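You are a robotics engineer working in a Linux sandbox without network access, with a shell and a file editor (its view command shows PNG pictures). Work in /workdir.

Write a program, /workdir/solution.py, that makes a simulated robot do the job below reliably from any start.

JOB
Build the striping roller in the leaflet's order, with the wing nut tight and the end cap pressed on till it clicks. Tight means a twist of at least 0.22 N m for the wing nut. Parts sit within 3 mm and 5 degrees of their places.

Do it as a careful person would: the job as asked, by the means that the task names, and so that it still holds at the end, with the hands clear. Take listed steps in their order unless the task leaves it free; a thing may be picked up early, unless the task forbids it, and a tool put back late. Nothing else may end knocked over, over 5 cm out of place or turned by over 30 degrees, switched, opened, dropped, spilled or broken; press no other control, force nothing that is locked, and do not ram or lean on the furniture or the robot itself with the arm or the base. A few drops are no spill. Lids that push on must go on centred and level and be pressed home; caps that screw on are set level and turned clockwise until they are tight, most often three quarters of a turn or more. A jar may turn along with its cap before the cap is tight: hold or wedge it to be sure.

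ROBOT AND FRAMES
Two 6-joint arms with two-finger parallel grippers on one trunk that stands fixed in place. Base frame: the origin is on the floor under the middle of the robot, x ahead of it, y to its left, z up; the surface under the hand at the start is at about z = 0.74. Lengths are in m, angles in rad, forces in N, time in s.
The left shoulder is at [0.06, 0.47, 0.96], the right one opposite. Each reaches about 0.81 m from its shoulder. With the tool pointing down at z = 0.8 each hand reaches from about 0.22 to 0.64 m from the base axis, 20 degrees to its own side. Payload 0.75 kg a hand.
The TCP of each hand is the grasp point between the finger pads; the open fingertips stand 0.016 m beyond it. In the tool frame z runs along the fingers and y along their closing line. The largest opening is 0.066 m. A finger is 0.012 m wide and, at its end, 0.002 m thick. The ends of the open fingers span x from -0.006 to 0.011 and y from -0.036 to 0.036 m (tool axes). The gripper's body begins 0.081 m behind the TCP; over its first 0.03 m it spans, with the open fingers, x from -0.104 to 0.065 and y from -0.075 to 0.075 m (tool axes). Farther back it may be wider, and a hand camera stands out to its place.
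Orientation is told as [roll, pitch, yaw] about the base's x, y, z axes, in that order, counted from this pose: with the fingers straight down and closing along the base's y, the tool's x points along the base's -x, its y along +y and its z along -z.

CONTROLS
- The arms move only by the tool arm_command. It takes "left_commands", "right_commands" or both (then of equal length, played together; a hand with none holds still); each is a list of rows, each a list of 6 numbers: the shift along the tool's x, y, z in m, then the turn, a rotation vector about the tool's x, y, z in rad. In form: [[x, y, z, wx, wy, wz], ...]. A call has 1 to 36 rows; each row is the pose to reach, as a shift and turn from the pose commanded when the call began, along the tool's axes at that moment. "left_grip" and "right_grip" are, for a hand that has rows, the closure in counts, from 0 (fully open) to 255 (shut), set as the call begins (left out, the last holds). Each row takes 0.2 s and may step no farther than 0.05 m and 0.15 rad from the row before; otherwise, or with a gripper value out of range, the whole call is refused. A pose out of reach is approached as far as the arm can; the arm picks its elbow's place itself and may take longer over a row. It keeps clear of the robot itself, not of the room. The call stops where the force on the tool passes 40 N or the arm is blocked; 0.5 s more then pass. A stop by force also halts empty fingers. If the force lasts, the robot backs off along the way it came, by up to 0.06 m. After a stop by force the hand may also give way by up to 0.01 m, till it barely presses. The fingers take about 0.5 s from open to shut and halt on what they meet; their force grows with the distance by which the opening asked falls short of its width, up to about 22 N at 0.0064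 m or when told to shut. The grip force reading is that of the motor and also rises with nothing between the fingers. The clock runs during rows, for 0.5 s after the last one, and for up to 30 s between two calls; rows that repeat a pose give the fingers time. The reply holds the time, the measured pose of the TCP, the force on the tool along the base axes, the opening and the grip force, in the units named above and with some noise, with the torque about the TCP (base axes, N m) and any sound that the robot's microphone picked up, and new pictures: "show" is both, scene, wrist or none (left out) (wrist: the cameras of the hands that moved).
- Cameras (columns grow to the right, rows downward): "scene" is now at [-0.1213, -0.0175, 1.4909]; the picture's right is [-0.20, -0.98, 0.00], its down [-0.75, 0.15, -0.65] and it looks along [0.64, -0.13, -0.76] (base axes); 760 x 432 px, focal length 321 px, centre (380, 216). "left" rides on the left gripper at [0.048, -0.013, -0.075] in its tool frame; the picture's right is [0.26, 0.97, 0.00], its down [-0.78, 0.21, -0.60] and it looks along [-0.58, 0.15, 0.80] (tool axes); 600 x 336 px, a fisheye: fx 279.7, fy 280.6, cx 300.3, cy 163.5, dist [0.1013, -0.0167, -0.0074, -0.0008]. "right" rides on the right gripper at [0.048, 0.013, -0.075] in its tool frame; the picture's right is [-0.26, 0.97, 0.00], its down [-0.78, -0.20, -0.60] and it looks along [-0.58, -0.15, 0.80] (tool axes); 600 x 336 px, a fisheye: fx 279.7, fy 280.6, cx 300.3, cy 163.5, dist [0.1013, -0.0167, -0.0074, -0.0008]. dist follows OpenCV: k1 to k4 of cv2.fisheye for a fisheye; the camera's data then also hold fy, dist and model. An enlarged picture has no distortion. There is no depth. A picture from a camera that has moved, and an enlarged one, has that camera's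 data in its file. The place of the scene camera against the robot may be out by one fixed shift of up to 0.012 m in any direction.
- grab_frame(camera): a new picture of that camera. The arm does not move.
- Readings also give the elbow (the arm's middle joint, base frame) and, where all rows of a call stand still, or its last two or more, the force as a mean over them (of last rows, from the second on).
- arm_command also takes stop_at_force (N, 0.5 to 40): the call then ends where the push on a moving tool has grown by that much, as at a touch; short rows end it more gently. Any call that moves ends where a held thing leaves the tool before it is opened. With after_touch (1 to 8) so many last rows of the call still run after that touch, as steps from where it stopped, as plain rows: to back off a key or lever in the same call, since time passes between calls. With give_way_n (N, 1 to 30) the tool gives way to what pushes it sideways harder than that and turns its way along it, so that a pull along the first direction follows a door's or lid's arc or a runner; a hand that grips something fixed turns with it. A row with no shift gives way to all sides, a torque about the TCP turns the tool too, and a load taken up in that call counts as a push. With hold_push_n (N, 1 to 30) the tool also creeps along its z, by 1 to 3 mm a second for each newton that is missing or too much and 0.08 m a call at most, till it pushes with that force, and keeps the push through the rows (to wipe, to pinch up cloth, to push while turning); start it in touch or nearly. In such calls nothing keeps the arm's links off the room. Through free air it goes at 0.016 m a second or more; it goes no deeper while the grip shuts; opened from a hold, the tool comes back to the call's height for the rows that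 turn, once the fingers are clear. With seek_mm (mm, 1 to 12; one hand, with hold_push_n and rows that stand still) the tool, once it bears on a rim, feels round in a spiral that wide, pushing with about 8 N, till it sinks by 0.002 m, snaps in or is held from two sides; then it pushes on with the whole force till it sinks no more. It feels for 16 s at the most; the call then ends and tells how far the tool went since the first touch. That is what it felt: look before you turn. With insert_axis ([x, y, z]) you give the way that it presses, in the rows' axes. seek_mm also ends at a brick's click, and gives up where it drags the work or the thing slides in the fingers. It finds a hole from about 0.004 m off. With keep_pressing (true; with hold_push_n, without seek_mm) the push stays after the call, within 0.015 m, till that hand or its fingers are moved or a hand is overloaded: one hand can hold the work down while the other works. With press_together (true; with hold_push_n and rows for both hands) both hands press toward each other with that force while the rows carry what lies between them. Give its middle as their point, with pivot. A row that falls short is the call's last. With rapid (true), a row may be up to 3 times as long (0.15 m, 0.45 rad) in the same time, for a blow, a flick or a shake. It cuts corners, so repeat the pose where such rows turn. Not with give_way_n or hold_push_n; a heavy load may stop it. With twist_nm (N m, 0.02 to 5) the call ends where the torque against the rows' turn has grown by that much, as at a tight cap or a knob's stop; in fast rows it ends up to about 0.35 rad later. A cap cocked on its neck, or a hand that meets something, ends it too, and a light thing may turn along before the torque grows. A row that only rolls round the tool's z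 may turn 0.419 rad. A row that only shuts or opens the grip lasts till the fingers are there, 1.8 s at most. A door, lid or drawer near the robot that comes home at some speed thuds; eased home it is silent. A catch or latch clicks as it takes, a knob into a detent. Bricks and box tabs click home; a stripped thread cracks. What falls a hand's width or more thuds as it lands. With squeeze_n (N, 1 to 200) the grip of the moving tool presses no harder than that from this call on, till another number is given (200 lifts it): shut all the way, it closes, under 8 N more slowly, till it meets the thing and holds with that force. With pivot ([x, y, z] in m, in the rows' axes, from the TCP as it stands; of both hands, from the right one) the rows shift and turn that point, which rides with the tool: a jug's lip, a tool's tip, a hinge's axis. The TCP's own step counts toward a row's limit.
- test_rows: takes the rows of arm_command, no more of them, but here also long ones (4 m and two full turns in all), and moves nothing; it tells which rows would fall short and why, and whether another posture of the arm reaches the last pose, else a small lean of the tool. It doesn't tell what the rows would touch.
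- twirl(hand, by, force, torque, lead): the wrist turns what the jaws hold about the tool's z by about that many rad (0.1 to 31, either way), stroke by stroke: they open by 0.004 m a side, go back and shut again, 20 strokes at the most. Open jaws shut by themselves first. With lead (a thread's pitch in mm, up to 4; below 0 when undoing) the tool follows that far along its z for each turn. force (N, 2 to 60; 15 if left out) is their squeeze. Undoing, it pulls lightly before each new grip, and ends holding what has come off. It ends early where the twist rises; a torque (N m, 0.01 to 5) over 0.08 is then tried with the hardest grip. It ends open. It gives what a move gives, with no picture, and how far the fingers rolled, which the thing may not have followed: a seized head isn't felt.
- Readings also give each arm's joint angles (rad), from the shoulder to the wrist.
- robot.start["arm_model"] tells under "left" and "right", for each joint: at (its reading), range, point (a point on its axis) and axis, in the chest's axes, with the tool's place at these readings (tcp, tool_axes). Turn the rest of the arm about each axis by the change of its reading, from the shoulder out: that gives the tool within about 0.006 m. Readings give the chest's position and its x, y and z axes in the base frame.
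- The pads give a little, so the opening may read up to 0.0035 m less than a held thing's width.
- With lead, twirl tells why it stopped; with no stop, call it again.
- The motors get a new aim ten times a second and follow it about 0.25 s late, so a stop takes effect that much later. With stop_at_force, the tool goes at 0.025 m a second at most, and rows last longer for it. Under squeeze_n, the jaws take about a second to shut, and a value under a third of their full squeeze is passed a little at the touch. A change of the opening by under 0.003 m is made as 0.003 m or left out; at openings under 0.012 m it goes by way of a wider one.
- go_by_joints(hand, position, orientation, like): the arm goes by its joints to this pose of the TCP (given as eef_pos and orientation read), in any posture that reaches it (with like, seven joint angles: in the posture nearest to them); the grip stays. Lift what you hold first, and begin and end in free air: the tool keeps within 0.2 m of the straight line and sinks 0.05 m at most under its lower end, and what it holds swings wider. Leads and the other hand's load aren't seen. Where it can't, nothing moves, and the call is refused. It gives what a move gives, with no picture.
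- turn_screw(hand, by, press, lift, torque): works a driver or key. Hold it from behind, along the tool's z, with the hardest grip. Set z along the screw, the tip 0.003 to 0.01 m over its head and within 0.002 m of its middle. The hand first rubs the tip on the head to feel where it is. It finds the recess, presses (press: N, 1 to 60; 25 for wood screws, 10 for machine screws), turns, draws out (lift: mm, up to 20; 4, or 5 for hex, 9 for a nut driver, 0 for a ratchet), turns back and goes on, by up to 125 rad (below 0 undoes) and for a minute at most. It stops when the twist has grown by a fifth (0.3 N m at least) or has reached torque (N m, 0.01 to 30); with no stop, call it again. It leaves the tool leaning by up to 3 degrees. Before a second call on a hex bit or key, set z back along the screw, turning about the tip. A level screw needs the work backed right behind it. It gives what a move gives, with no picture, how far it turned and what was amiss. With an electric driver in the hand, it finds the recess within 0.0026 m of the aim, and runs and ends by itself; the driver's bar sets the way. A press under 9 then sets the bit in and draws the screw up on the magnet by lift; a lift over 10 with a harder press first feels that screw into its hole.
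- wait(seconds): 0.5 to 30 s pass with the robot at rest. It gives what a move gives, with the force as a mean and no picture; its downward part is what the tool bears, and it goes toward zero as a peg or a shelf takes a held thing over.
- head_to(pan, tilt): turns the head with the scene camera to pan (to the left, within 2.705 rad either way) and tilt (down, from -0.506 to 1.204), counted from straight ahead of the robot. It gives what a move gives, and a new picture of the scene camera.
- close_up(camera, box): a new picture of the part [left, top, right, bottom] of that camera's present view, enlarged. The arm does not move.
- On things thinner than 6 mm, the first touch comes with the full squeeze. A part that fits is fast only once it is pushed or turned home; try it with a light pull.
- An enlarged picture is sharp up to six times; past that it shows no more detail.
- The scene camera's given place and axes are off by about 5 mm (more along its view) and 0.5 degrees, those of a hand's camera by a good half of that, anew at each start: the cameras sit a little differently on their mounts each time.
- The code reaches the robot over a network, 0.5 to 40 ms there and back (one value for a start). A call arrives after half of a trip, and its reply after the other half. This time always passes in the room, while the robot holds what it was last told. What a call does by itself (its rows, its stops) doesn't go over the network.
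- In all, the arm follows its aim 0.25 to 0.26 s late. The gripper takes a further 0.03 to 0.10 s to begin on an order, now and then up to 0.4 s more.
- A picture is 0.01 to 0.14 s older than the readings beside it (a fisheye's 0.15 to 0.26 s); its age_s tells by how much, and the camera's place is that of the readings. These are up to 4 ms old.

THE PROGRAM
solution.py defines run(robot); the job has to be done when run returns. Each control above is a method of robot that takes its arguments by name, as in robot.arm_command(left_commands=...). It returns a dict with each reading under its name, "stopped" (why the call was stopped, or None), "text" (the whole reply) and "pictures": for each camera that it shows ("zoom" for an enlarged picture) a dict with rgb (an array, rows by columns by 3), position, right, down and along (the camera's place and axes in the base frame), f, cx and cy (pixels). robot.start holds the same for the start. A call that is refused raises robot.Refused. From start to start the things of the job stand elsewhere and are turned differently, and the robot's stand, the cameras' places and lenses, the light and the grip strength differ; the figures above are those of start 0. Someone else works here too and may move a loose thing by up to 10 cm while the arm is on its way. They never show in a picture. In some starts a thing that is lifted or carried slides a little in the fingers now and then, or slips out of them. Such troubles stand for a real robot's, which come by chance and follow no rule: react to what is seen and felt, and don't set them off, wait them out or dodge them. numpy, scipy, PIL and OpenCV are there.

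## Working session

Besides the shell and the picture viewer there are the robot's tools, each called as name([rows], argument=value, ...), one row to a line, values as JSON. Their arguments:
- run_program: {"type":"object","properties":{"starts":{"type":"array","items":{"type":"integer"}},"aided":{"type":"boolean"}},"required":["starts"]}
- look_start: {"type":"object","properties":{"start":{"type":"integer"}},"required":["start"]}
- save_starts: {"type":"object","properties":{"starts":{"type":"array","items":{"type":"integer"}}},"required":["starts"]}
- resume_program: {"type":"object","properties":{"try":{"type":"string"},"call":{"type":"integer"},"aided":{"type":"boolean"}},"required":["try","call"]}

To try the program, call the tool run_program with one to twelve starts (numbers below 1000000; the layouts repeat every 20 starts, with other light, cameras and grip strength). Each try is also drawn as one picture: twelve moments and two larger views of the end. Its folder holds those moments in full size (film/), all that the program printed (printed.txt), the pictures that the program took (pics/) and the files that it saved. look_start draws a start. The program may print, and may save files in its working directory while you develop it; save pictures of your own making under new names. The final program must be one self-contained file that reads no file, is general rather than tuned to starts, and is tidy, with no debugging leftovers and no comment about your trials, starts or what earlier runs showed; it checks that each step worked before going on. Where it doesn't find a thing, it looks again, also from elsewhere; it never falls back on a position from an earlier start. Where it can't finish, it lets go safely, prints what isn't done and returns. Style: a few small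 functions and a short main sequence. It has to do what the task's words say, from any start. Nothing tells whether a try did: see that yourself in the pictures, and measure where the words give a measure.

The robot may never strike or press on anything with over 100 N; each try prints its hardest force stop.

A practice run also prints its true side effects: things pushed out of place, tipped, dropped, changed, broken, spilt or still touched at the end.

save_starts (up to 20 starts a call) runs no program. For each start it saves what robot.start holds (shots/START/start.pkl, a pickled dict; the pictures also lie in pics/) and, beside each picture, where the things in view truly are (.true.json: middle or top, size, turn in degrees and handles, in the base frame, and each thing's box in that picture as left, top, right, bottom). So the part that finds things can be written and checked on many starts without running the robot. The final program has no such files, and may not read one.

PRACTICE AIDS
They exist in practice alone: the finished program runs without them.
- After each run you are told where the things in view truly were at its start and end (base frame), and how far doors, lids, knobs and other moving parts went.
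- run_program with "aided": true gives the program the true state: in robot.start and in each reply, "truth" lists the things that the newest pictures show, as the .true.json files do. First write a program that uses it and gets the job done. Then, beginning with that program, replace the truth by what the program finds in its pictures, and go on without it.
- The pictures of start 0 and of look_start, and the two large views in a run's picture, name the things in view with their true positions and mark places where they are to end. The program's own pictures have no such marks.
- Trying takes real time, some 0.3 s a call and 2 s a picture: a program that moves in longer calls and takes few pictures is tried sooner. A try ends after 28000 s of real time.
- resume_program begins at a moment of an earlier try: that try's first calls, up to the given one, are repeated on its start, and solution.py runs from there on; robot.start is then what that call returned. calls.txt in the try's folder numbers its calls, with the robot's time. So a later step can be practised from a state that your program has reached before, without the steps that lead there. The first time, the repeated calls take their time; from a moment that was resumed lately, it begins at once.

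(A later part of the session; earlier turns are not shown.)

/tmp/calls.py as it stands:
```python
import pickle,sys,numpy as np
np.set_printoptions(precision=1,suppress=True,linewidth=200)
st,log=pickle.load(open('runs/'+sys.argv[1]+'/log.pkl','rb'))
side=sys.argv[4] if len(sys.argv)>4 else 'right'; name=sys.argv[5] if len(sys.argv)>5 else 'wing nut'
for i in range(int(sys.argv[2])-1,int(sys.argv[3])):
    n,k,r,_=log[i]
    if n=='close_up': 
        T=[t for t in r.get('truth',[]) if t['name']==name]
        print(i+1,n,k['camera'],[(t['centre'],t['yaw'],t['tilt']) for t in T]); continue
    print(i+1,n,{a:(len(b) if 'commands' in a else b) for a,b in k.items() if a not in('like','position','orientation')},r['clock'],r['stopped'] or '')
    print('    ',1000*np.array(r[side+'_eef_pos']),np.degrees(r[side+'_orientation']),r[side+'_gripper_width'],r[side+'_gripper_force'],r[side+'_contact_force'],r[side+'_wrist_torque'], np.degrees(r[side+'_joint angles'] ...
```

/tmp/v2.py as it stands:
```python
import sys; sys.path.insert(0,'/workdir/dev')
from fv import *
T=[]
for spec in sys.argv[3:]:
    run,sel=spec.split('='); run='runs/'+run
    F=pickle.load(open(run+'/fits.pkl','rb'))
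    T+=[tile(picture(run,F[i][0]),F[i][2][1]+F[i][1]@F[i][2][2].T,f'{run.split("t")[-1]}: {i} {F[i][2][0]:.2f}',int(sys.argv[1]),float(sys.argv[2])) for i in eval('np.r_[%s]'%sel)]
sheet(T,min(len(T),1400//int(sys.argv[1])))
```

```bash
cd /workdir; sed -n 1,75p runs/041_start33/log.txt | cut -c1-250; echo ......; sed -n 165,224p runs/041_start33/log.txt | cut -c1-250
```

```text
VARIANT top True
  #4 t6 free_spot f0 [] [0.47  0.012] [33.5, 21.3]
  #7 t12 find_fingers f0 [0.77] left [8.3, 0.6, 17.7]
  #12 t20 find_axle f1 [0.83, 0.85] left [10.8, 5.0, 7.3] [-0.0037  0.032   0.9995]
  #16 t29 find_fingers f3 [0.84] right [6.7, 1.6, 18.3]
  #23 t38 find_axle f4 [0.75, 0.89, 0.9] right [4.4, -7.1, 4.3] [-0.0021 -0.0452  0.999 ]
POINT end disc #25 t44
  #26 t44 choose f7 [] end disc right [0.3853 0.0278] 0.75 room 7.8 tilt 45 13
  #29 t50 first_look f7 [0.82] [2.7, -1.8, 5.8] [ 0.0145 -0.0334  0.9993]
  #39 t59 check_load f11 [0.73] 0.0322 [0.4, -0.0, 1.4] ([0.387, 0.024, 0.807], 1, -135.0)
  #39 t59 pick f7  [0.89, 0.9, 0.82, 0.8, 0.77, 0.73, 0.73]
  #42 t64 check_load f12 [0.73] 0.0322 [0.6, -0.0, 1.1] ([0.612, -0.032, 0.962], 1, -154.0)
  #44 t68 axle_in f13 [0.79] [-0.4, -0.3, -0.6]
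  #47 t69 gauge f14 [0.75, 0.71, 0.81] e [-1.3, 1.5] gap 13.1 lean [-1.0, -0.1] ([0.606, -0.039, 0.944], 1, -156.0)
  #55 t75 gauge f17 [0.76, 0.88, 0.74] e [0.5, -0.4] gap -0.6 lean [-1.6, -0.0] ([0.604, -0.039, 0.931], 2, -155.0)
  #63 t81 gauge f20 [0.74, 0.95, 0.74] e [0.3, -0.7] gap 1.8 lean [-1.8, 0.0] ([0.604, -0.039, 0.932], 2, -155.0)
  #68 t86 gauge f23 [0.71, 0.97, 0.67] e [0.7, 0.2] gap -10.0 lean [-1.7, -0.0] ([0.605, -0.04, 0.921], 2, -155.0)
  #75 t95 axle_in f26 [0.93] [-5.5, -5.0, -2.0]
  #75 t95 depth_on_axle f26 [0.93] 160.7 163.0 ([0.605, -0.039, 0.768], 0, -162.0)
POINT narrow ring #75 t95
  #78 t102 choose f27 [] narrow ring left [ 0.3725 -0.0894] 0.89 room 14.7 tilt 45 12
  #81 t108 first_look f27 [0.83] [10.1, -2.7, 4.1] [0.0113 0.0271 0.9996]
  #90 t117 check_load f31 [0.87] 0.0437 [0.8, 0.1, 0.0] ([0.381, -0.088, 0.806], 0, -134.0)
  #90 t117 pick f27  [0.67, 0.93, 0.83, 0.82, 0.81, 0.78, 0.87]
  #90 t117 free_spot f32 [] [0.458 0.012] [44.8, 24.4]
  #102 t133 put f32 [] [5.3, -1.0, -1.5]
  #105 t138 choose f32 [] narrow ring right [0.4638 0.0079] 0.88 room 23.3 tilt 45 12
  #108 t144 first_look f32 [0.82] [3.0, -2.5, 5.3] [ 0.012  -0.0377  0.9992]
  #117 t153 check_load f36 [0.79] 0.0447 [0.6, 0.1, 0.3] ([0.463, 0.006, 0.807], 0, -124.0)
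  #117 t153 pick f32  [0.78, 0.87, 0.82, 0.8, 0.78, 0.76, 0.79]
  #120 t157 check_load f37 [0.83] 0.0447 [0.4, -0.0, 0.4] ([0.612, -0.034, 0.962], 0, -136.0)
  #122 t160 axle_in f38 [0.74] [0.1, 0.0, 0.3]
  #125 t162 gauge f39 [0.82, 0.91, 0.85] e [-0.4, 1.0] gap 11.4 lean [-1.3, 0.1] ([0.606, -0.039, 0.944], 1, -136.0)
  #137 t175 gauge f42 [0.82, 0.96, 0.68] e [0.2, 0.2] gap 0.8 lean [-1.4, 0.1] ([0.604, -0.039, 0.933], 2, -136.0)
  #149 t187 gauge f45 [0.81, 0.96, 0.71] e [0.1, 0.6] gap 3.1 lean [-1.1, 0.3] ([0.605, -0.039, 0.936], 1, -136.0)
  #161 t196 gauge f48 [0.83, 0.98, 0.69] e [-0.8, -0.8] gap -9.3 lean [-0.8, 0.3] ([0.604, -0.038, 0.923], 1, -136.0)
  #168 t204 axle_in f51 [0.91] [-5.6, -4.7, -2.6]
  #168 t204 depth_on_axle f51 [0.91] 153.7 155.0 ([0.605, -0.039, 0.777], 0, -136.0)
POINT short spacer #168 t204
  #171 t211 choose f52 [] short spacer left [0.5917 0.2366] 0.9 room 13.5 tilt 45 11
  #174 t216 first_look f52 [0.7] [4.6, 0.6, 4.3] [-0.0116  0.0264  0.9996]
  #185 t227 check_load f56 [0.78] 0.0213 [-0.2, -0.1, 3.2] ([0.589, 0.232, 0.806], 1, -137.0)
  #185 t227 pick f52  [0.69, 0.91, 0.7, 0.78, 0.78, 0.79, 0.78]
  #185 t227 free_spot f57 [] [0.458 0.012] [44.8, 24.4]
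   >> 186 None ["left hand out of reach, approached as far as the arm can: row 6 (row 6: the arm can't take that pose from this posture; short by 0.027 m and 0.035 rad)"] [2.1, 0.3, -1.0] [0.01, 0.01, -0.01]
  #186 t229 put HITCH a move fell short fits 57 []
  #201 t250 put f57 [] [4.1, 1.3, 0.0]
  #203 t255 recover f57 [] left
  #204 t256 recover f57 [] right
  #205 t256 choose f57 [] short spacer left [0.5937 0.2346] 0.89 room 13.7 tilt 45 11
  #208 t261 first_look f57 [0.72] [4.4, 0.3, 4.5] [-0.0122  0.0275  0.9995]
  #217 t270 check_load f61 [0.8] 0.0213 [0.6, -0.2, 0.4] ([0.593, 0.23, 0.806], 0, -137.0)
  #217 t270 pick f57  [0.79, 0.78, 0.72, 0.78, 0.79, 0.78, 0.8]
  #217 t270 free_spot f62 [] [0.458 0.012] [44.8, 24.4]
  #229 t286 put f62 [] [1.0, -3.6, -1.0]
  #232 t291 choose f62 [] short spacer right [0.4565 0.0119] 0.88 room 24.6 tilt 45 11
  #235 t297 first_look f62 [0.69] [4.3, -2.9, 5.0] [ 0.0136 -0.0399  0.9991]
  #244 t306 check_load f66 [0.81] 0.0224 [0.5, 0.0, 0.6] ([0.459, 0.008, 0.806], 0, -162.0)
  #244 t306 pick f62  [0.78, 0.8, 0.69, 0.75, 0.8, 0.76, 0.81]
  #247 t310 check_load f67 [0.77] 0.0224 [0.6, 0.2, 0.4] ([0.61, -0.034, 0.962], 0, -174.0)
  #249 t314 axle_in f68 [0.78] [-0.2, -0.2, -0.0]
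  #252 t315 gauge f69 [0.73, 0.72, 0.74] e [0.7, 1.0] gap 14.2 lean [-0.5, -0.5] ([0.604, -0.04, 0.946], 1, -175.0)
  #262 t322 gauge f72 [0.74, 0.88, 0.75] e [-0.4, -1.1] gap -0.9 lean [-1.3, -0.3] ([0.604, -0.038, 0.931], 2, -175.0)
  #269 t329 gauge f75 [0.74, 0.9, 0.73] e [-0.1, 0.2] gap 5.0 lean [-1.5, -0.0] ([0.604, -0.039, 0.937], 1, -175.0)
  #272 t332 gauge f78 [0.73, 0.9, 0.72] e [-2.6, 2.2] gap -0.5 lean [0.2, 1.0] ([0.607, -0.039, 0.932], 1, -169.0)
  #277 t335 gauge f81 [0.72, 0.89, 0.76] e [0.1, 0.5] gap 2.4 lean [-1.1, 0.9] ([0.604, -0.039, 0.934], 2, -169.0)
  #280 t337 gauge f84 [0.7, 0.92, 0.7] e [-1.0, -0.8] gap -9.8 lean [-0.9, 1.2] ([0.604, -0.037, 0.922], 2, -168.0)
  #287 t346 axle_in f87 [0.92] [-5.7, -4.2, -3.6]
  #289 t347 axle_in f88 [0.9] [-3.6, -3.2, -1.8]
  #289 t347 depth_on_axle f87 [0.92, 0.9] 135.0 144.0 ([0.604, -0.038, 0.787], 0, -146.0)
POINT narrow ring #289 t347
  #292 t354 choose f89 [] narrow ring left [0.6921 0.3375] 0.85 room 26.4 tilt 45 10
  #295 t359 first_look f89 [0.81] [1.1, -1.0, 4.0] [-0.0129  0.0302  0.9995]
  #306 t370 check_load f93 [0.84] 0.0447 [-0.8, -0.1, -0.4] ([0.689, 0.337, 0.803], 1, -135.0)
  #306 t370 pick f89  [0.92, 0.9, 0.81, 0.83, 0.77, 0.79, 0.84]
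......
  #689 t823 gauge f219 [0.78, 0.93, 0.63] e [-0.5, -0.5] gap -9.5 lean [-1.4, 0.5] ([0.605, -0.038, 0.923], 1, 174.0)
  #694 t829 depth_on_axle f222 [] 55.1 55.0 ([0.604, -0.038, 0.876], 0, 177.0)
POINT narrow ring #694 t829
  #697 t836 choose f222 [] narrow ring left [0.7159 0.2541] 0.85 room 140.5 tilt 45 3
  #700 t841 first_look f222 [0.83] [2.4, -0.2, 4.2] [-0.0094  0.0353  0.9993]
  #709 t850 check_load f226 [0.85] 0.045 [0.7, 0.2, 0.8] ([0.714, 0.251, 0.807], 0, -134.0)
  #709 t850 pick f222  [0.93, 0.63, 0.83, 0.83, 0.78, 0.79, 0.85]
  #709 t850 free_spot f227 [] [0.398 0.   ] [38.4, 63.4]
  #721 t868 put f227 [] [0.5, -4.9, -0.2]
  #724 t874 choose f227 [] narrow ring right [ 0.3943 -0.    ] 0.89 room 65.9 tilt 45 3
  #727 t879 first_look f227 [0.81] [4.6, -2.8, 5.2] [ 0.0124 -0.0346  0.9993]
  #736 t888 check_load f231 [0.82] 0.0437 [0.6, 0.2, 0.4] ([0.396, -0.003, 0.808], 1, -171.0)
  #736 t888 pick f227  [0.79, 0.85, 0.81, 0.82, 0.77, 0.76, 0.82]
  #739 t892 check_load f232 [0.82] 0.0437 [0.7, 0.0, 0.6] ([0.611, -0.033, 0.963], 1, 172.0)
  #741 t896 axle_in f233 [0.74] [0.1, 0.1, 0.1]
  #744 t898 gauge f234 [0.82, 0.91, 0.85] e [-0.8, 0.8] gap 13.8 lean [-1.1, 0.2] ([0.606, -0.039, 0.947], 1, 171.0)
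  #751 t902 gauge f237 [0.82, 0.9, 0.64] e [-0.8, 0.0] gap 0.4 lean [-0.9, 0.1] ([0.605, -0.038, 0.933], 1, 171.0)
  #759 t913 gauge f240 [0.82, 0.87, 0.67] e [-0.0, 0.1] gap 2.4 lean [-1.1, 0.2] ([0.604, -0.039, 0.935], 1, 171.0)
  #762 t915 gauge f243 [0.81, 0.89, 0.69] e [-1.1, -0.2] gap -9.6 lean [-1.4, 0.3] ([0.605, -0.038, 0.923], 2, 171.0)
  #767 t922 depth_on_axle f246 [] 47.1 46.0 ([0.604, -0.039, 0.886], 0, 168.0)
POINT end disc #767 t922
  #770 t928 choose f246 [] end disc left [0.5425 0.187 ] 0.75 room 26.1 tilt 45 2
  #773 t933 first_look f246 [0.84] [5.4, -0.8, 4.3] [-0.0102  0.027   0.9996]
  #782 t942 check_load f250 [0.79] 0.032 [-0.4, -0.3, 0.4] ([0.542, 0.183, 0.805], 0, -135.0)
  #782 t942 pick f246  [0.89, 0.69, 0.84, 0.77, 0.75, 0.76, 0.79]
  #782 t942 free_spot f251 [] [0.398 0.   ] [38.4, 63.4]
  #794 t958 put f251 [] [2.5, -1.4, 0.9]
  #797 t964 choose f251 [] end disc right [ 0.3972 -0.    ] 0.7 room 63.9 tilt 45 2
  #800 t970 first_look f251 [0.82] [3.6, -2.1, 5.7] [ 0.0123 -0.0352  0.9993]
  #809 t978 check_load f255 [0.77] 0.033 [0.6, -0.2, 0.8] ([0.398, -0.002, 0.807], 0, -159.0)
  #809 t978 pick f251  [0.76, 0.79, 0.82, 0.8, 0.77, 0.72, 0.77]
  #812 t983 check_load f256 [0.72] 0.033 [0.8, -0.0, 0.9] ([0.611, -0.034, 0.963], 1, -176.0)
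  #814 t986 axle_in f257 [0.8] [-0.1, -0.1, -0.1]
  #817 t988 gauge f258 [0.76, 0.94, 0.86] e [-2.1, 2.4] gap 15.5 lean [-1.1, 0.2] ([0.607, -0.039, 0.947], 1, -177.0)
  #824 t992 gauge f261 [0.76, 0.91, 0.76] e [0.0, -0.2] gap -0.9 lean [-1.9, 0.4] ([0.604, -0.038, 0.93], 2, -177.0)
  #837 t1006 gauge f264 [0.74, 0.79, 0.73] e [0.4, 0.9] gap 1.7 lean [-1.6, 0.2] ([0.603, -0.039, 0.933], 2, -177.0)
  #846 t1017 gauge f267 [0.74, 0.74, 0.72] e [-1.2, -0.4] gap -1.3 lean [-1.0, 0.4] ([0.604, -0.037, 0.93], 1, -177.0)
  #854 t1028 gauge f270 [0.76, 0.89, 0.71] e [1.1, 0.5] gap 2.3 lean [-1.7, 0.2] ([0.603, -0.039, 0.934], 2, -177.0)
  #864 t1035 check_load HITCH the end disc has slipped fits 274 [0.26, 0.34]
  #864 t1035 gauge HITCH the end disc has slipped fits 273 [0.28, 0.26, 0.34]
  #868 t1042 recover f276 [] left
  #880 t1058 put f276 [] [1.5, 2.1, 6.8]
  #882 t1063 recover f276 [] right
  #886 t1068 axle_in f276 [0.23] [0.0, 0.0, 0.0]
  #888 t1070 axle_in f277 [0.31] [0.0, 0.0, 0.0]
  #888 t1070 depth_on_axle f276 [0.23, 0.31] None 35.0 ([0.597, -0.047, 0.78], 5, -162.0)
  #890 t1073 choose f278 [] end disc right [0.3953 0.    ] 0.73 room 65.3 tilt 45 2
  #893 t1078 first_look f278 [0.82] [4.2, -2.3, 5.4] [ 0.0118 -0.0359  0.9993]
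  #903 t1088 check_load f282 [0.76] 0.032 [0.4, 0.4, 0.5] ([0.4, -0.004, 0.806], 1, -169.0)
  #903 t1088 pick f278  [0.23, 0.31, 0.82, 0.8, 0.75, 0.72, 0.76]
  #906 t1092 check_load f283 [0.75] 0.032 [-0.0, 0.3, 0.6] ([0.609, -0.033, 0.961], 1, 175.0)
  #908 t1096 axle_in f284 [0.39] [0.0, 0.0, 0.0]
  #911 t1098 gauge f285 [0.77, 0.28, 0.83] e [0.1, -0.6] gap 12.4 lean [-1.1, 0.2] ([0.604, -0.038, 0.944], 1, 173.0)
  #918 t1102 gauge f288 [0.69, 0.3, 0.6] e [1.4, 0.7] gap -1.5 lean [-1.7, 0.3] ([0.603, -0.039, 0.93], 2, 173.0)
  #922 t1106 gauge f291 [0.7, 0.27, 0.61] e [-0.7, 0.4] gap 2.4 lean [-1.2, 0.0] ([0.604, -0.038, 0.934], 1, 173.0)
  #925 t1108 gauge f294 [0.67, 0.44, 0.55] e [0.5, 0.2] gap -10.2 lean [-1.5, 0.3] ([0.603, -0.038, 0.922], 1, 173.0)
   >> 927 None ['heard: thud'] [-4.0, -3.2, 1.8] [0.16, -0.13, -0.03]
  #932 t1116 axle_in f297 [0.37] [0.0, 0.0, 0.0]
  #934 t1118 axle_in f298 [0.35] [0.0, 0.0, 0.0]
  #934 t1118 depth_on_axle f297 [0.37, 0.35] None 35.0 ([0.597, -0.047, 0.78], 5, -161.0)
```

View /workdir/runs/041_start33/film.png

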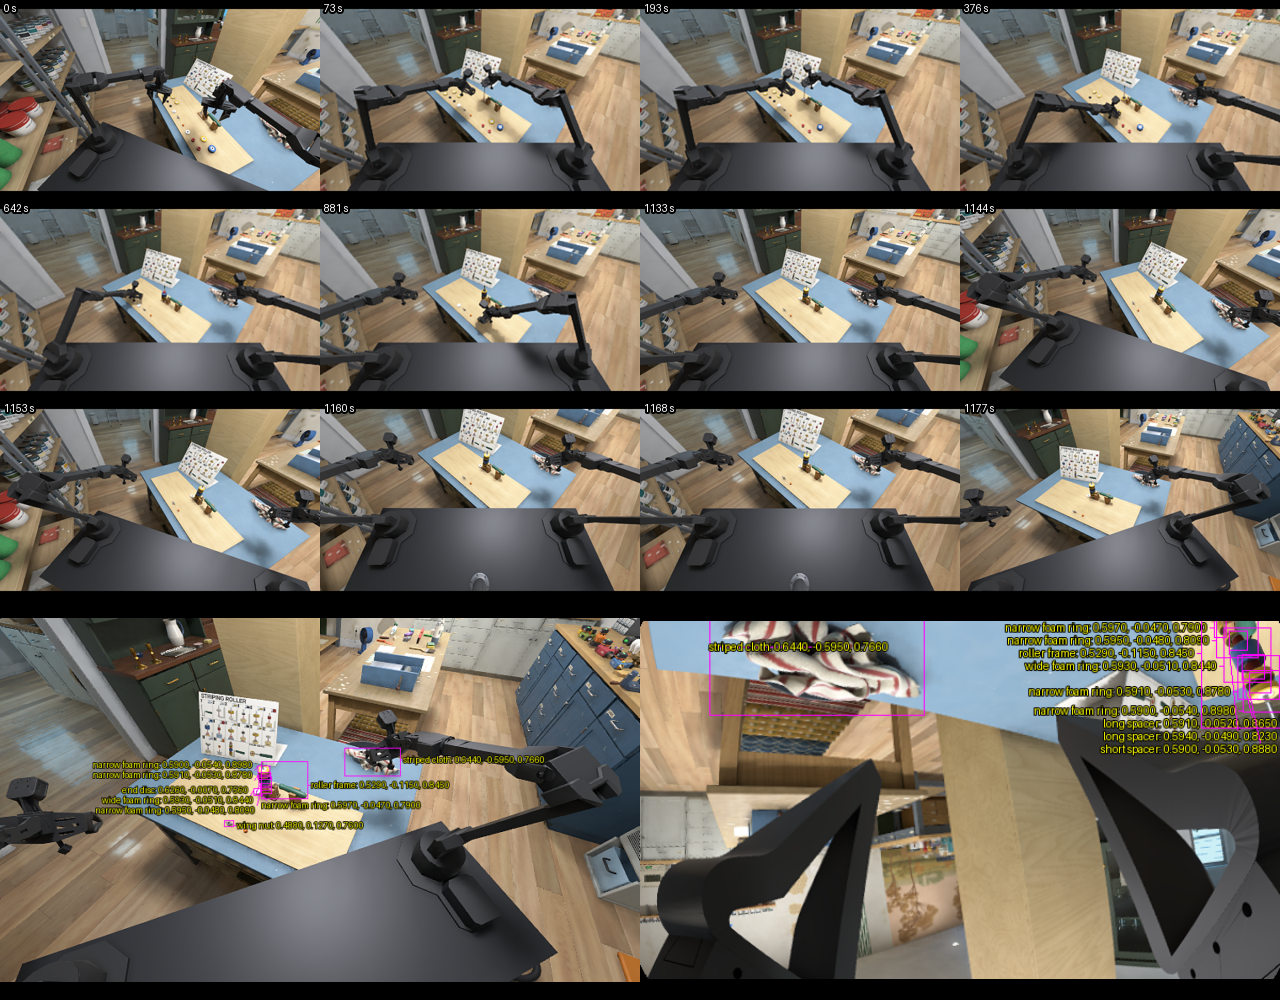

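```bash
cd /workdir; python3 /tmp/calls.py 041_start33 844 884 right "end disc" | cut -c1-260; python3 /tmp/v2.py 340 0.3 041_start33=270:276
```

```text
844 arm_command {'right_commands': 5} 1017.0 
     [600.4 -42.4 949.1] [  3.7 -45.2  33.2] 0.033 24.1 [-1.5, -0.9, 5.3] [-0.15, 0.21, 0.0] [38.4 43.8  0.  54.9  0.  36.   3.6]
845 close_up right [([0.604, -0.037, 0.93], -177.0, 1), ([0.605, -0.039, 0.768], -161.0, 0)]
846 close_up left [([0.604, -0.037, 0.93], -177.0, 1), ([0.605, -0.039, 0.768], -161.0, 0)]
847 arm_command {'right_commands': 6} 1019.0 
     [600.4 -42.8 952.4] [  3.5 -44.9  33.2] 0.033 23.7 [2.1, 1.3, 3.2] [-0.18, 0.09, 0.03] [38.4 43.8  0.  54.2 -0.1 37.1  3.7]
848 arm_command {'right_commands': 6} 1020.7 
     [600.  -43.4 950.8] [  3.6 -44.6  33.1] 0.033 24.1 [4.2, 1.7, 2.4] [-0.11, 0.17, 0.0] [38.4 43.8  0.  54.3 -0.2 37.3  3.9]
849 arm_command {'right_commands': 6} 1022.5 
     [599.2 -42.9 950.5] [  3.5 -44.5  33.4] 0.033 24.7 [3.9, 3.5, 1.7] [-0.17, 0.14, 0.0] [38.4 43.8  0.  54.3  0.1 37.3  3.4]
850 arm_command {'right_commands': 6} 1024.2 
     [599.1 -43.1 952.3] [  3.6 -44.6  33.3] 0.033 23.5 [2.5, 2.4, 1.7] [-0.11, 0.07, -0.02] [38.4 43.7  0.  54.3  0.  37.4  3.5]
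851 arm_command {'right_commands': 6} 1025.9 
     [600.3 -43.4 957.2] [  3.2 -44.7  33.4] 0.033 24.7 [2.6, 1.2, 2.6] [-0.11, 0.17, 0.03] [38.4 43.6  0.  53.5 -0.4 38.1  3.7]
852 arm_command {'right_commands': 6} 1027.7 
     [599.4 -44.  952.7] [  3.3 -44.5  33.3] 0.033 24.0 [-2.7, -2.4, -0.7] [0.15, -0.11, -0.02] [38.4 43.6  0.  54.4 -0.5 37.5  4. ]
853 close_up right [([0.603, -0.039, 0.934], -177.0, 2), ([0.605, -0.039, 0.768], -161.0, 0)]
854 close_up left [([0.603, -0.039, 0.934], -177.0, 2), ([0.605, -0.039, 0.768], -161.0, 0)]
855 arm_command {'right_commands': 6} 1029.7 
     [599.9 -41.8 954.3] [  3.5 -44.8  33.5] 0.033 23.4 [1.0, 0.0, 1.8] [0.02, 0.06, 0.01] [38.4 43.9  0.  53.5  0.2 37.7  3.3]
856 arm_command {'right_commands': 1} 1030.4 
     [600.  -41.7 952.7] [  3.6 -44.6  33.6] 0.033 23.9 [1.6, 1.7, 3.4] [-0.09, 0.02, 0.03] [38.4 44.   0.  53.6  0.4 37.7  3. ]
857 arm_command {'right_commands': 1} 1031.1 
     [600.6 -43.3 950.1] [  3.3 -44.5  33.5] 0.033 24.0 [3.3, 2.7, 2.4] [-0.07, 0.19, 0.0] [38.3 44.   0.  54.  -0.3 37.4  3.7]
858 arm_command {'right_commands': 1} 1031.9 
     [600.7 -43.5 949.8] [  3.3 -44.5  33.4] 0.033 23.4 [2.7, 2.7, 1.9] [-0.07, 0.19, 0.01] [38.3 44.   0.  54.1 -0.4 37.4  3.8]
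859 arm_command {'right_commands': 1} 1032.6 
     [600.8 -43.8 949.6] [  3.3 -44.5  33.2] 0.033 23.8 [0.9, -0.2, 2.4] [-0.05, 0.16, -0.01] [38.3 44.   0.  54.1 -0.6 37.4  4.1]
860 arm_command {'right_commands': 1} 1033.3 
     [600.3 -42.4 949.8] [  3.5 -44.7  33.3] 0.033 23.7 [3.0, 2.9, 3.0] [-0.18, 0.15, 0.0] [38.3 44.   0.  54.2  0.  37.   3.5]
861 arm_command {'right_commands': 5} 1034.8 
     [602.  -41.7 945.7] [  3.6 -45.8  33.3] 0.0328 24.2 [3.6, 3.0, 4.3] [-0.05, 0.04, 0.01] [38.3 44.1  0.  55.4 -0.1 34.7  3.6]
862 close_up right [([0.606, -0.036, 0.927], 173.0, 31), ([0.605, -0.038, 0.768], -161.0, 0)]
863 close_up right [([0.605, -0.037, 0.927], 173.0, 31), ([0.605, -0.038, 0.768], -161.0, 0)]
864 close_up right [([0.605, -0.037, 0.927], 173.0, 31), ([0.605, -0.038, 0.768], -161.0, 0)]
865 arm_command {'left_grip': 0, 'left_commands': 4} 1036.5 
     [601.6 -42.1 944.6] [  3.6 -45.7  33.3] 0.0325 24.0 [2.8, 2.5, 6.6] [-0.07, 0.13, 0.02] [38.3 44.1  0.  55.5 -0.1 34.6  3.6]
866 arm_command {'left_commands': 3} 1037.7 
     [601.6 -42.1 944.6] [  3.6 -45.7  33.3] 0.0325 24.0 [3.6, 2.3, 6.9] [-0.07, 0.1, 0.0] [38.3 44.1  0.  55.6 -0.1 34.6  3.6]
867 go_by_joints {'hand': 'left'} 1038.6 
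     [601.5 -42.1 944.6] [  3.6 -45.7  33.3] 0.0325 23.9 [3.2, 2.4, 6.9] [-0.04, 0.08, -0.02] [38.3 44.1  0.  55.6 -0.1 34.6  3.6]
868 arm_command {'left_commands': 12} 1041.5 
     [601.5 -42.1 944.6] [  3.6 -45.7  33.3] 0.0325 24.5 [2.2, 2.1, 6.7] [-0.07, 0.03, 0.01] [38.3 44.   0.  55.6 -0.1 34.6  3.6]
869 arm_command {'right_commands': 3} 1042.7 
     [579.9 -59.6 966. ] [  3.3 -43.6  33.4] 0.0322 24.1 [10.0, 8.5, -0.4] [0.02, -0.08, -0.05] [38.3 37.2  0.  62.9 -0.2 36.2  3.7]
870 go_by_joints {'hand': 'right'} 1043.6 
     [557.  -78.6 991.8] [  0.2 -45.1  38.1] 0.0322 24.2 [10.0, 8.1, 0.4] [-0.17, 0.14, -0.01] [38.2 29.   0.  72.7  0.3 33.3 -0.2]
871 arm_command {'right_commands': 7} 1045.5 
     [397.1 -10.8 971.9] [ -0.2 -45.2  53.9] 0.0322 23.7 [5.9, 8.1, -1.6] [-0.12, 0.16, 0.04] [53.7 18.2  0.  94.1 -0.2 22.5  0. ]
872 arm_command {'right_commands': 9} 1047.9 
     [396.5  -9.3 794.6] [  2.6 -46.3  50.3] 0.0322 24.7 [-2.7, -4.4, 3.4] [-0.11, 0.1, -0.07] [ 53.8  37.7   0.  101.7  -0.4  -5.7   2.8]
873 arm_command {'right_commands': 2} 1048.8 
     [397.2 -10.9 790.4] [  3.  -46.1  49.7] 0.0322 23.6 [-1.7, -2.8, 3.9] [-0.16, 0.07, 0.03] [ 53.7  38.3   0.  101.7  -0.8  -6.2   3.5]
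874 arm_command {'right_commands': 2} 1049.7 
     [396.4 -11.  784.7] [  2.7 -46.   49.7] 0.0322 23.8 [-3.3, -5.5, 2.4] [-0.17, 0.13, 0.05] [ 53.9  39.    0.  101.6   2.5  -6.6   0.4]
875 arm_command {'right_commands': 2} 1050.6 
     [396.4 -10.2 781.1] [  2.5 -46.1  50.3] 0.0322 23.5 [-3.9, -4.9, 4.0] [-0.13, 0.12, 0.0] [ 53.8  39.6   0.  101.5   0.2  -7.2   2.2]
876 arm_command {'right_commands': 2} 1051.6 
     [396.9  -9.5 781. ] [  2.6 -46.5  50.3] 0.0322 23.6 [-6.4, -8.4, 9.2] [-0.2, 0.19, -0.03] [ 53.8  39.8   0.  101.4   0.1  -7.7   2.3]
877 arm_command {'right_commands': 4} 1052.9 
     [397.3  -8.3 780.4] [  2.6 -46.8  50.3] 0.032 24.3 [-7.9, -10.0, 13.0] [-0.2, 0.19, -0.08] [ 53.9  40.1   0.  101.2  -0.2  -8.1   2.6]
878 arm_command {'right_commands': 3} 1054.0 
     [397.4  -8.1 780.6] [  2.9 -46.5  49.8] 0.032 23.8 [-3.2, -5.3, 1.2] [0.14, -0.14, 0.04] [ 53.9  40.    0.  101.    1.3  -7.5   1.5]
879 arm_command {'right_grip': 0, 'right_commands': 4} 1055.5 
     [397.6  -8.3 780.5] [  2.6 -46.4  50. ] 0.066 0.2 [-2.3, -2.4, 0.0] [0.13, -0.11, 0.05] [ 53.9  40.    0.  100.9   1.9  -7.4   0.8]
880 arm_command {'right_commands': 7} 1057.5 
     [398.9  -7.8 852.2] [  2.7 -46.6  50. ] 0.066 0.1 [1.0, 2.3, -5.9] [0.16, -0.09, 0.02] [ 53.7  30.5   0.  101.1  -1.6   1.8   4.1]
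881 arm_command {'right_commands': 6} 1059.2 
     [399.7  -8.2 971.5] [  0.1 -45.   53.4] 0.066 0.1 [1.1, 0.9, -5.0] [0.2, -0.04, -0.06] [53.7 18.9  0.  92.9 -0.2 23.1  0.3]
882 arm_command {'right_commands': 15} 1062.8 
     [ 419.3 -441.6  999. ] [ -0.2 -44.9   4.8] 0.066 0.0 [7.0, 0.4, 0.9] [0.0, 0.17, -0.01] [  4.6 -21.7   0.  135.3  -0.1  21.6  -0.1]
883 arm_command {'left_commands': 14} 1066.1 
     [ 418.9 -441.7  998.7] [ -0.2 -44.9   4.8] 0.066 0.2 [5.0, 0.5, -0.4] [0.0, 0.17, 0.01] [  4.6 -21.7   0.  135.4  -0.2  21.5   0. ]
884 close_up left [([0.396, -0.003, 0.756], -168.0, 0), ([0.597, -0.047, 0.78], -162.0, 5)]
```

View /tmp/sheet.png

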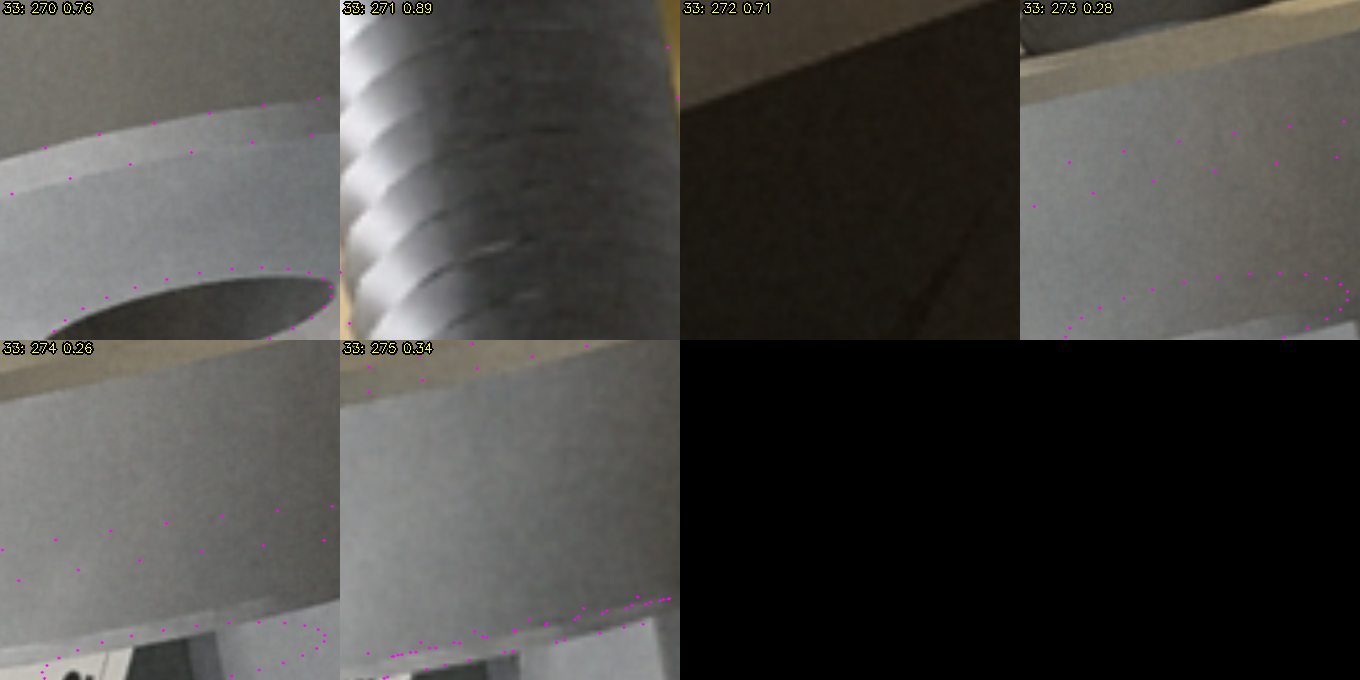

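```bash
cd /workdir; grep -n "" runs/041_start34/log.txt | sed -n '18,45p' | cut -c1-250; echo ....; grep -n "" runs/041_start34/log.txt | awk -F'#' '{split($2,a," "); if (a[1]>440 && a[1]<620) print}' | cut -c1-250; grep -n ">>" runs/041_start34/log.txt | cut -c1-250 | head -20
```

```text
18:  #66 t88 axle_in f23 [0.81] [-7.8, -8.7, -0.0]
19:  #66 t88 depth_on_axle f23 [0.81] 160.1 163.0 ([0.605, -0.038, 0.768], 0, -155.0)
20:POINT narrow ring #66 t88
21:  #69 t95 choose f24 [] narrow ring left [ 0.3744 -0.0913] 0.87 room 16.3 tilt 45 12
22:  #72 t101 first_look f24 [0.8] [9.5, 7.2, 5.6] [0.0445 0.0552 0.9975]
23:  #81 t110 check_load f28 [0.81] 0.0435 [-0.1, -0.4, 0.6] ([0.38, -0.09, 0.805], 0, -134.0)
24:  #81 t110 pick f24  [0.71, 0.81, 0.8, 0.82, 0.75, 0.74, 0.81]
25:  #81 t110 free_spot f29 [] [0.47  0.012] [37.2, 21.8]
26:  #93 t127 put f29 [] [5.2, 0.4, -1.9]
27:  #96 t132 choose f29 [] narrow ring right [0.4737 0.006 ] 0.88 room 17.8 tilt 45 12
28:  #99 t138 first_look f29 [0.81] [1.6, -2.2, 6.7] [-0.0259 -0.0099  0.9996]
29:  #102 t140 pick HITCH the narrow ring is no longer seen where it was fits 29 [0.81, 0.05, 0.17]
30:  #103 t142 recover f32 [] left
31:  #108 t151 recover f32 [] right
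32:  #109 t151 choose f32 [] narrow ring left [0.6901 0.3315] 0.86 room 26.1 tilt 45 12
33:  #112 t156 first_look f32 [0.77] [-0.5, 13.0, 1.1] [-0.0041  0.0673  0.9977]
34:  #122 t166 check_load f36 [0.79] 0.0448 [0.7, -0.0, 1.7] ([0.69, 0.331, 0.807], 0, -135.0)
35:  #122 t166 pick f32  [0.05, 0.17, 0.77, 0.8, 0.73, 0.7, 0.79]
36:  #122 t166 free_spot f37 [] [0.47  0.012] [37.2, 21.8]
37:  #133 t182 put f37 [] [0.8, -2.5, 2.6]
38:  #136 t188 choose f37 [] narrow ring right [0.4638 0.0119] 0.87 room 20.7 tilt 45 12
39:  #139 t194 first_look f37 [0.81] [0.5, -1.8, 6.9] [-0.0242 -0.0114  0.9996]
40:  #149 t204 check_load f41 [0.8] 0.0437 [0.6, 0.3, 2.4] ([0.463, 0.012, 0.808], 0, -172.0)
41:  #149 t204 pick f37  [0.7, 0.79, 0.81, 0.8, 0.78, 0.75, 0.8]
42:  #152 t208 check_load f42 [0.81] 0.0437 [0.4, 0.4, 2.3] ([0.609, -0.04, 0.961], 0, 176.0)
43:  #154 t212 axle_in f43 [0.78] [-0.6, -0.7, 0.0]
44:  #157 t213 gauge f44 [0.8, 0.87, 0.79] e [0.6, -0.4] gap 12.0 lean [-1.3, -0.1] ([0.604, -0.039, 0.944], 1, 176.0)
45:  #165 t222 gauge f47 [0.8, 0.93, 0.73] e [-0.1, -0.5] gap 0.6 lean [-1.9, 0.3] ([0.604, -0.039, 0.933], 2, 175.0)
....
122:  #446 t569 check_load f150 [0.76] 0.0221 [0.5, 0.3, 2.9] ([0.336, -0.024, 0.811], 0, -136.0)
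123:  #446 t569 pick f146  [0.61, 0.78, 0.67, 0.8, 0.79, 0.76, 0.76]
124:  #449 t574 check_load f151 [0.76] 0.0221 [0.4, 0.2, 3.3] ([0.608, -0.038, 0.963], 0, -156.0)
125:  #451 t578 axle_in f152 [0.8] [0.2, 0.2, -0.1]
126:  #454 t579 gauge f153 [0.72, 0.82, 0.76] e [0.9, -1.1] gap 10.3 lean [-2.5, 0.3] ([0.603, -0.038, 0.945], 2, -157.0)
127:  #457 t581 gauge f156 [0.71, 0.77, 0.63] e [-0.3, -0.2] gap 7.5 lean [0.3, -0.1] ([0.604, -0.039, 0.942], 1, -157.0)
128:  #466 t589 gauge f159 [0.71, 0.87, 0.68] e [-1.9, -1.4] gap 0.2 lean [2.1, -0.0] ([0.605, -0.037, 0.935], 2, -156.0)
129:  #473 t595 gauge f162 [0.69, 0.84, 0.74] e [1.8, -2.1] gap 0.8 lean [-1.3, 0.1] ([0.603, -0.039, 0.935], 1, -160.0)
130:  #479 t600 gauge f165 [0.68, 0.89, 0.74] e [-0.1, 0.2] gap 2.0 lean [-1.4, 0.3] ([0.606, -0.039, 0.936], 1, -161.0)
131:  #488 t610 gauge f168 [0.69, 0.88, 0.7] e [0.2, -0.6] gap -5.2 lean [-1.0, 0.3] ([0.605, -0.039, 0.929], 1, -161.0)
132:  #495 t619 axle_in f171 [0.79] [-7.8, -9.0, 0.6]
133:  #495 t619 depth_on_axle f171 [0.79] 81.5 82.0 ([0.604, -0.039, 0.853], 0, -151.0)
134:POINT narrow ring #495 t619
135:  #498 t626 choose f172 [] narrow ring right [ 0.4856 -0.0655] 0.87 room -34.7 tilt 45 6
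136:  #501 t631 first_look f172 [0.82] [1.3, -2.4, 6.6] [-0.0259 -0.0074  0.9996]
138:  #504 t634 pick HITCH stopped in row 2 (right hand): the force on the tool passed its limit at 47 N (the readings are from after the stop); the commanded pose is now the measured one fits 172 [0.82, 0.83]
140:  #505 t636 recover f174 [] left
146:  #510 t644 recover f174 [] right
147:  #511 t644 choose f174 [] narrow ring left [0.7278 0.2601] 0.85 room 63.3 tilt 45 5
150:  #514 t649 first_look f174 [0.76] [-1.1, 11.7, 0.3] [0.0051 0.0745 0.9972]
156:  #523 t658 check_load f178 [0.79] 0.0448 [0.0, 0.1, 0.7] ([0.725, 0.258, 0.803], 1, -134.0)
157:  #523 t658 pick f174  [0.82, 0.83, 0.76, 0.76, 0.72, 0.73, 0.79]
158:  #523 t658 free_spot f179 [] [0.398 0.   ] [44.3, 50.0]
169:  #533 t673 put f179 [] [-6.5, -7.8, 4.7]
172:  #536 t678 choose f179 [] narrow ring right [ 0.3864 -0.    ] 0.87 room 60.4 tilt 45 5
175:  #539 t684 first_look f179 [0.82] [1.8, -2.0, 6.9] [-0.0252 -0.0127  0.9996]
181:  #548 t693 check_load f183 [0.79] 0.0437 [0.3, 0.2, 0.3] ([0.392, -0.002, 0.808], 0, -173.0)
182:  #548 t693 pick f179  [0.73, 0.79, 0.82, 0.8, 0.78, 0.76, 0.79]
185:  #551 t698 check_load f184 [0.81] 0.0437 [0.2, 0.4, 0.4] ([0.61, -0.039, 0.962], 0, 170.0)
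187:  #553 t701 axle_in f185 [0.34] [0.0, 0.0, 0.0]
189:  #556 t703 gauge f186 [0.81, 0.84, 0.76] e [-0.9, 1.0] gap 10.6 lean [-1.3, 0.3] ([0.605, -0.038, 0.943], 1, 170.0)
192:  #560 t706 gauge f189 [0.81, 0.81, 0.69] e [-0.1, 0.0] gap 2.7 lean [-1.5, 0.2] ([0.604, -0.038, 0.935], 1, 170.0)
194:  #563 t708 gauge f192 [0.82, 0.86, 0.74] e [-3.4, 0.1] gap -0.2 lean [0.1, 0.2] ([0.606, -0.036, 0.933], 0, 170.0)
199:  #569 t716 gauge f195 [0.81, 0.82, 0.69] e [-0.5, 0.9] gap 2.8 lean [-1.5, 0.5] ([0.604, -0.038, 0.936], 1, 170.0)
204:  #575 t720 gauge f198 [0.82, 0.86, 0.66] e [-3.3, 0.1] gap -0.7 lean [0.7, 0.6] ([0.605, -0.036, 0.933], 1, 170.0)
210:  #582 t728 gauge f201 [0.81, 0.84, 0.67] e [-0.3, -1.4] gap 6.0 lean [-1.1, 0.3] ([0.603, -0.037, 0.939], 1, 170.0)
217:  #590 t734 gauge f204 [0.82, 0.87, 0.73] e [-2.6, 0.7] gap -0.5 lean [0.4, 0.5] ([0.606, -0.037, 0.933], 1, 170.0)
228:  #602 t744 gauge f207 [0.81, 0.84, 0.68] e [0.9, -0.1] gap 0.7 lean [-1.4, 0.5] ([0.603, -0.039, 0.934], 1, 170.0)
234:  #609 t749 gauge f210 [0.81, 0.84, 0.71] e [-0.0, -0.6] gap 0.3 lean [-1.0, 0.1] ([0.604, -0.038, 0.933], 1, 170.0)
240:  #616 t756 gauge f213 [0.81, 0.84, 0.68] e [0.1, 1.0] gap 0.6 lean [-1.1, 0.4] ([0.603, -0.039, 0.933], 1, 170.0)
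17:   >> 61 None ['heard: thud'] [-1.0, -1.5, 2.0] [-0.08, 0.17, -0.03]
48:   >> 176 None ['heard: thud'] [-1.7, -1.4, 1.9] [0.04, -0.09, 0.04]
89:   >> 332 None ['heard: thud'] [-4.0, -2.0, 1.3] [0.06, -0.13, -0.05]
116:   >> 426 None ['heard: thud'] [-1.6, -2.2, 1.1] [0.06, -0.05, 0.01]
137:   >> 504 stopped in row 2 (right hand): the force on the tool passed its limit at 47 N (the readings are from after the stop); the commanded pose is now the measured one ['stops so far: 1, the hardest at 47 N', 'stopped in row 2 (right hand): th
139:   >> 505 None ['stops so far: 1, the hardest at 47 N'] [4.4, 2.5, -2.4] [0.06, -0.2, 0.06]
141:   >> 506 None ['stops so far: 1, the hardest at 47 N'] [3.6, 2.7, -2.9] [0.07, -0.2, 0.04]
142:   >> 507 None ['stops so far: 1, the hardest at 47 N'] [4.8, 5.2, -4.6] [0.16, -0.11, -0.05]
143:   >> 508 None ['stops so far: 1, the hardest at 47 N'] [5.9, 4.5, -2.9] [-0.02, 0.13, -0.08]
144:   >> 509 None ['stops so far: 1, the hardest at 47 N'] [-0.2, 0.5, -6.1] [0.11, -0.17, -0.01]
145:   >> 510 None ['stops so far: 1, the hardest at 47 N'] [6.5, 1.0, -0.6] [0.06, -0.18, -0.06]
148:   >> 512 None ['stops so far: 1, the hardest at 47 N'] [5.2, 0.6, -0.1] [0.07, -0.13, -0.03]
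149:   >> 513 None ['stops so far: 1, the hardest at 47 N'] [4.2, 0.4, -0.5] [0.01, -0.14, -0.02]
151:   >> 515 None ['stops so far: 1, the hardest at 47 N'] [4.1, 0.3, -1.3] [0.04, -0.09, -0.06]
152:   >> 517 None ['stops so far: 1, the hardest at 47 N'] [4.3, 0.8, -1.8] [0.01, -0.12, -0.04]
153:   >> 519 None ['stops so far: 1, the hardest at 47 N'] [3.1, 0.2, -0.1] [0.04, -0.11, 0.0]
154:   >> 521 None ['stops so far: 1, the hardest at 47 N'] [3.9, -0.4, -0.5] [0.07, -0.04, 0.03]
155:   >> 522 None ['stops so far: 1, the hardest at 47 N'] [2.8, 0.2, -1.0] [0.06, -0.05, 0.0]
159:   >> 524 None ['stops so far: 1, the hardest at 47 N'] [2.5, -0.1, -1.1] [0.01, -0.06, 0.0]
160:   >> 525 None ['stops so far: 1, the hardest at 47 N'] [3.3, -0.5, -1.4] [0.02, -0.04, -0.01]
```

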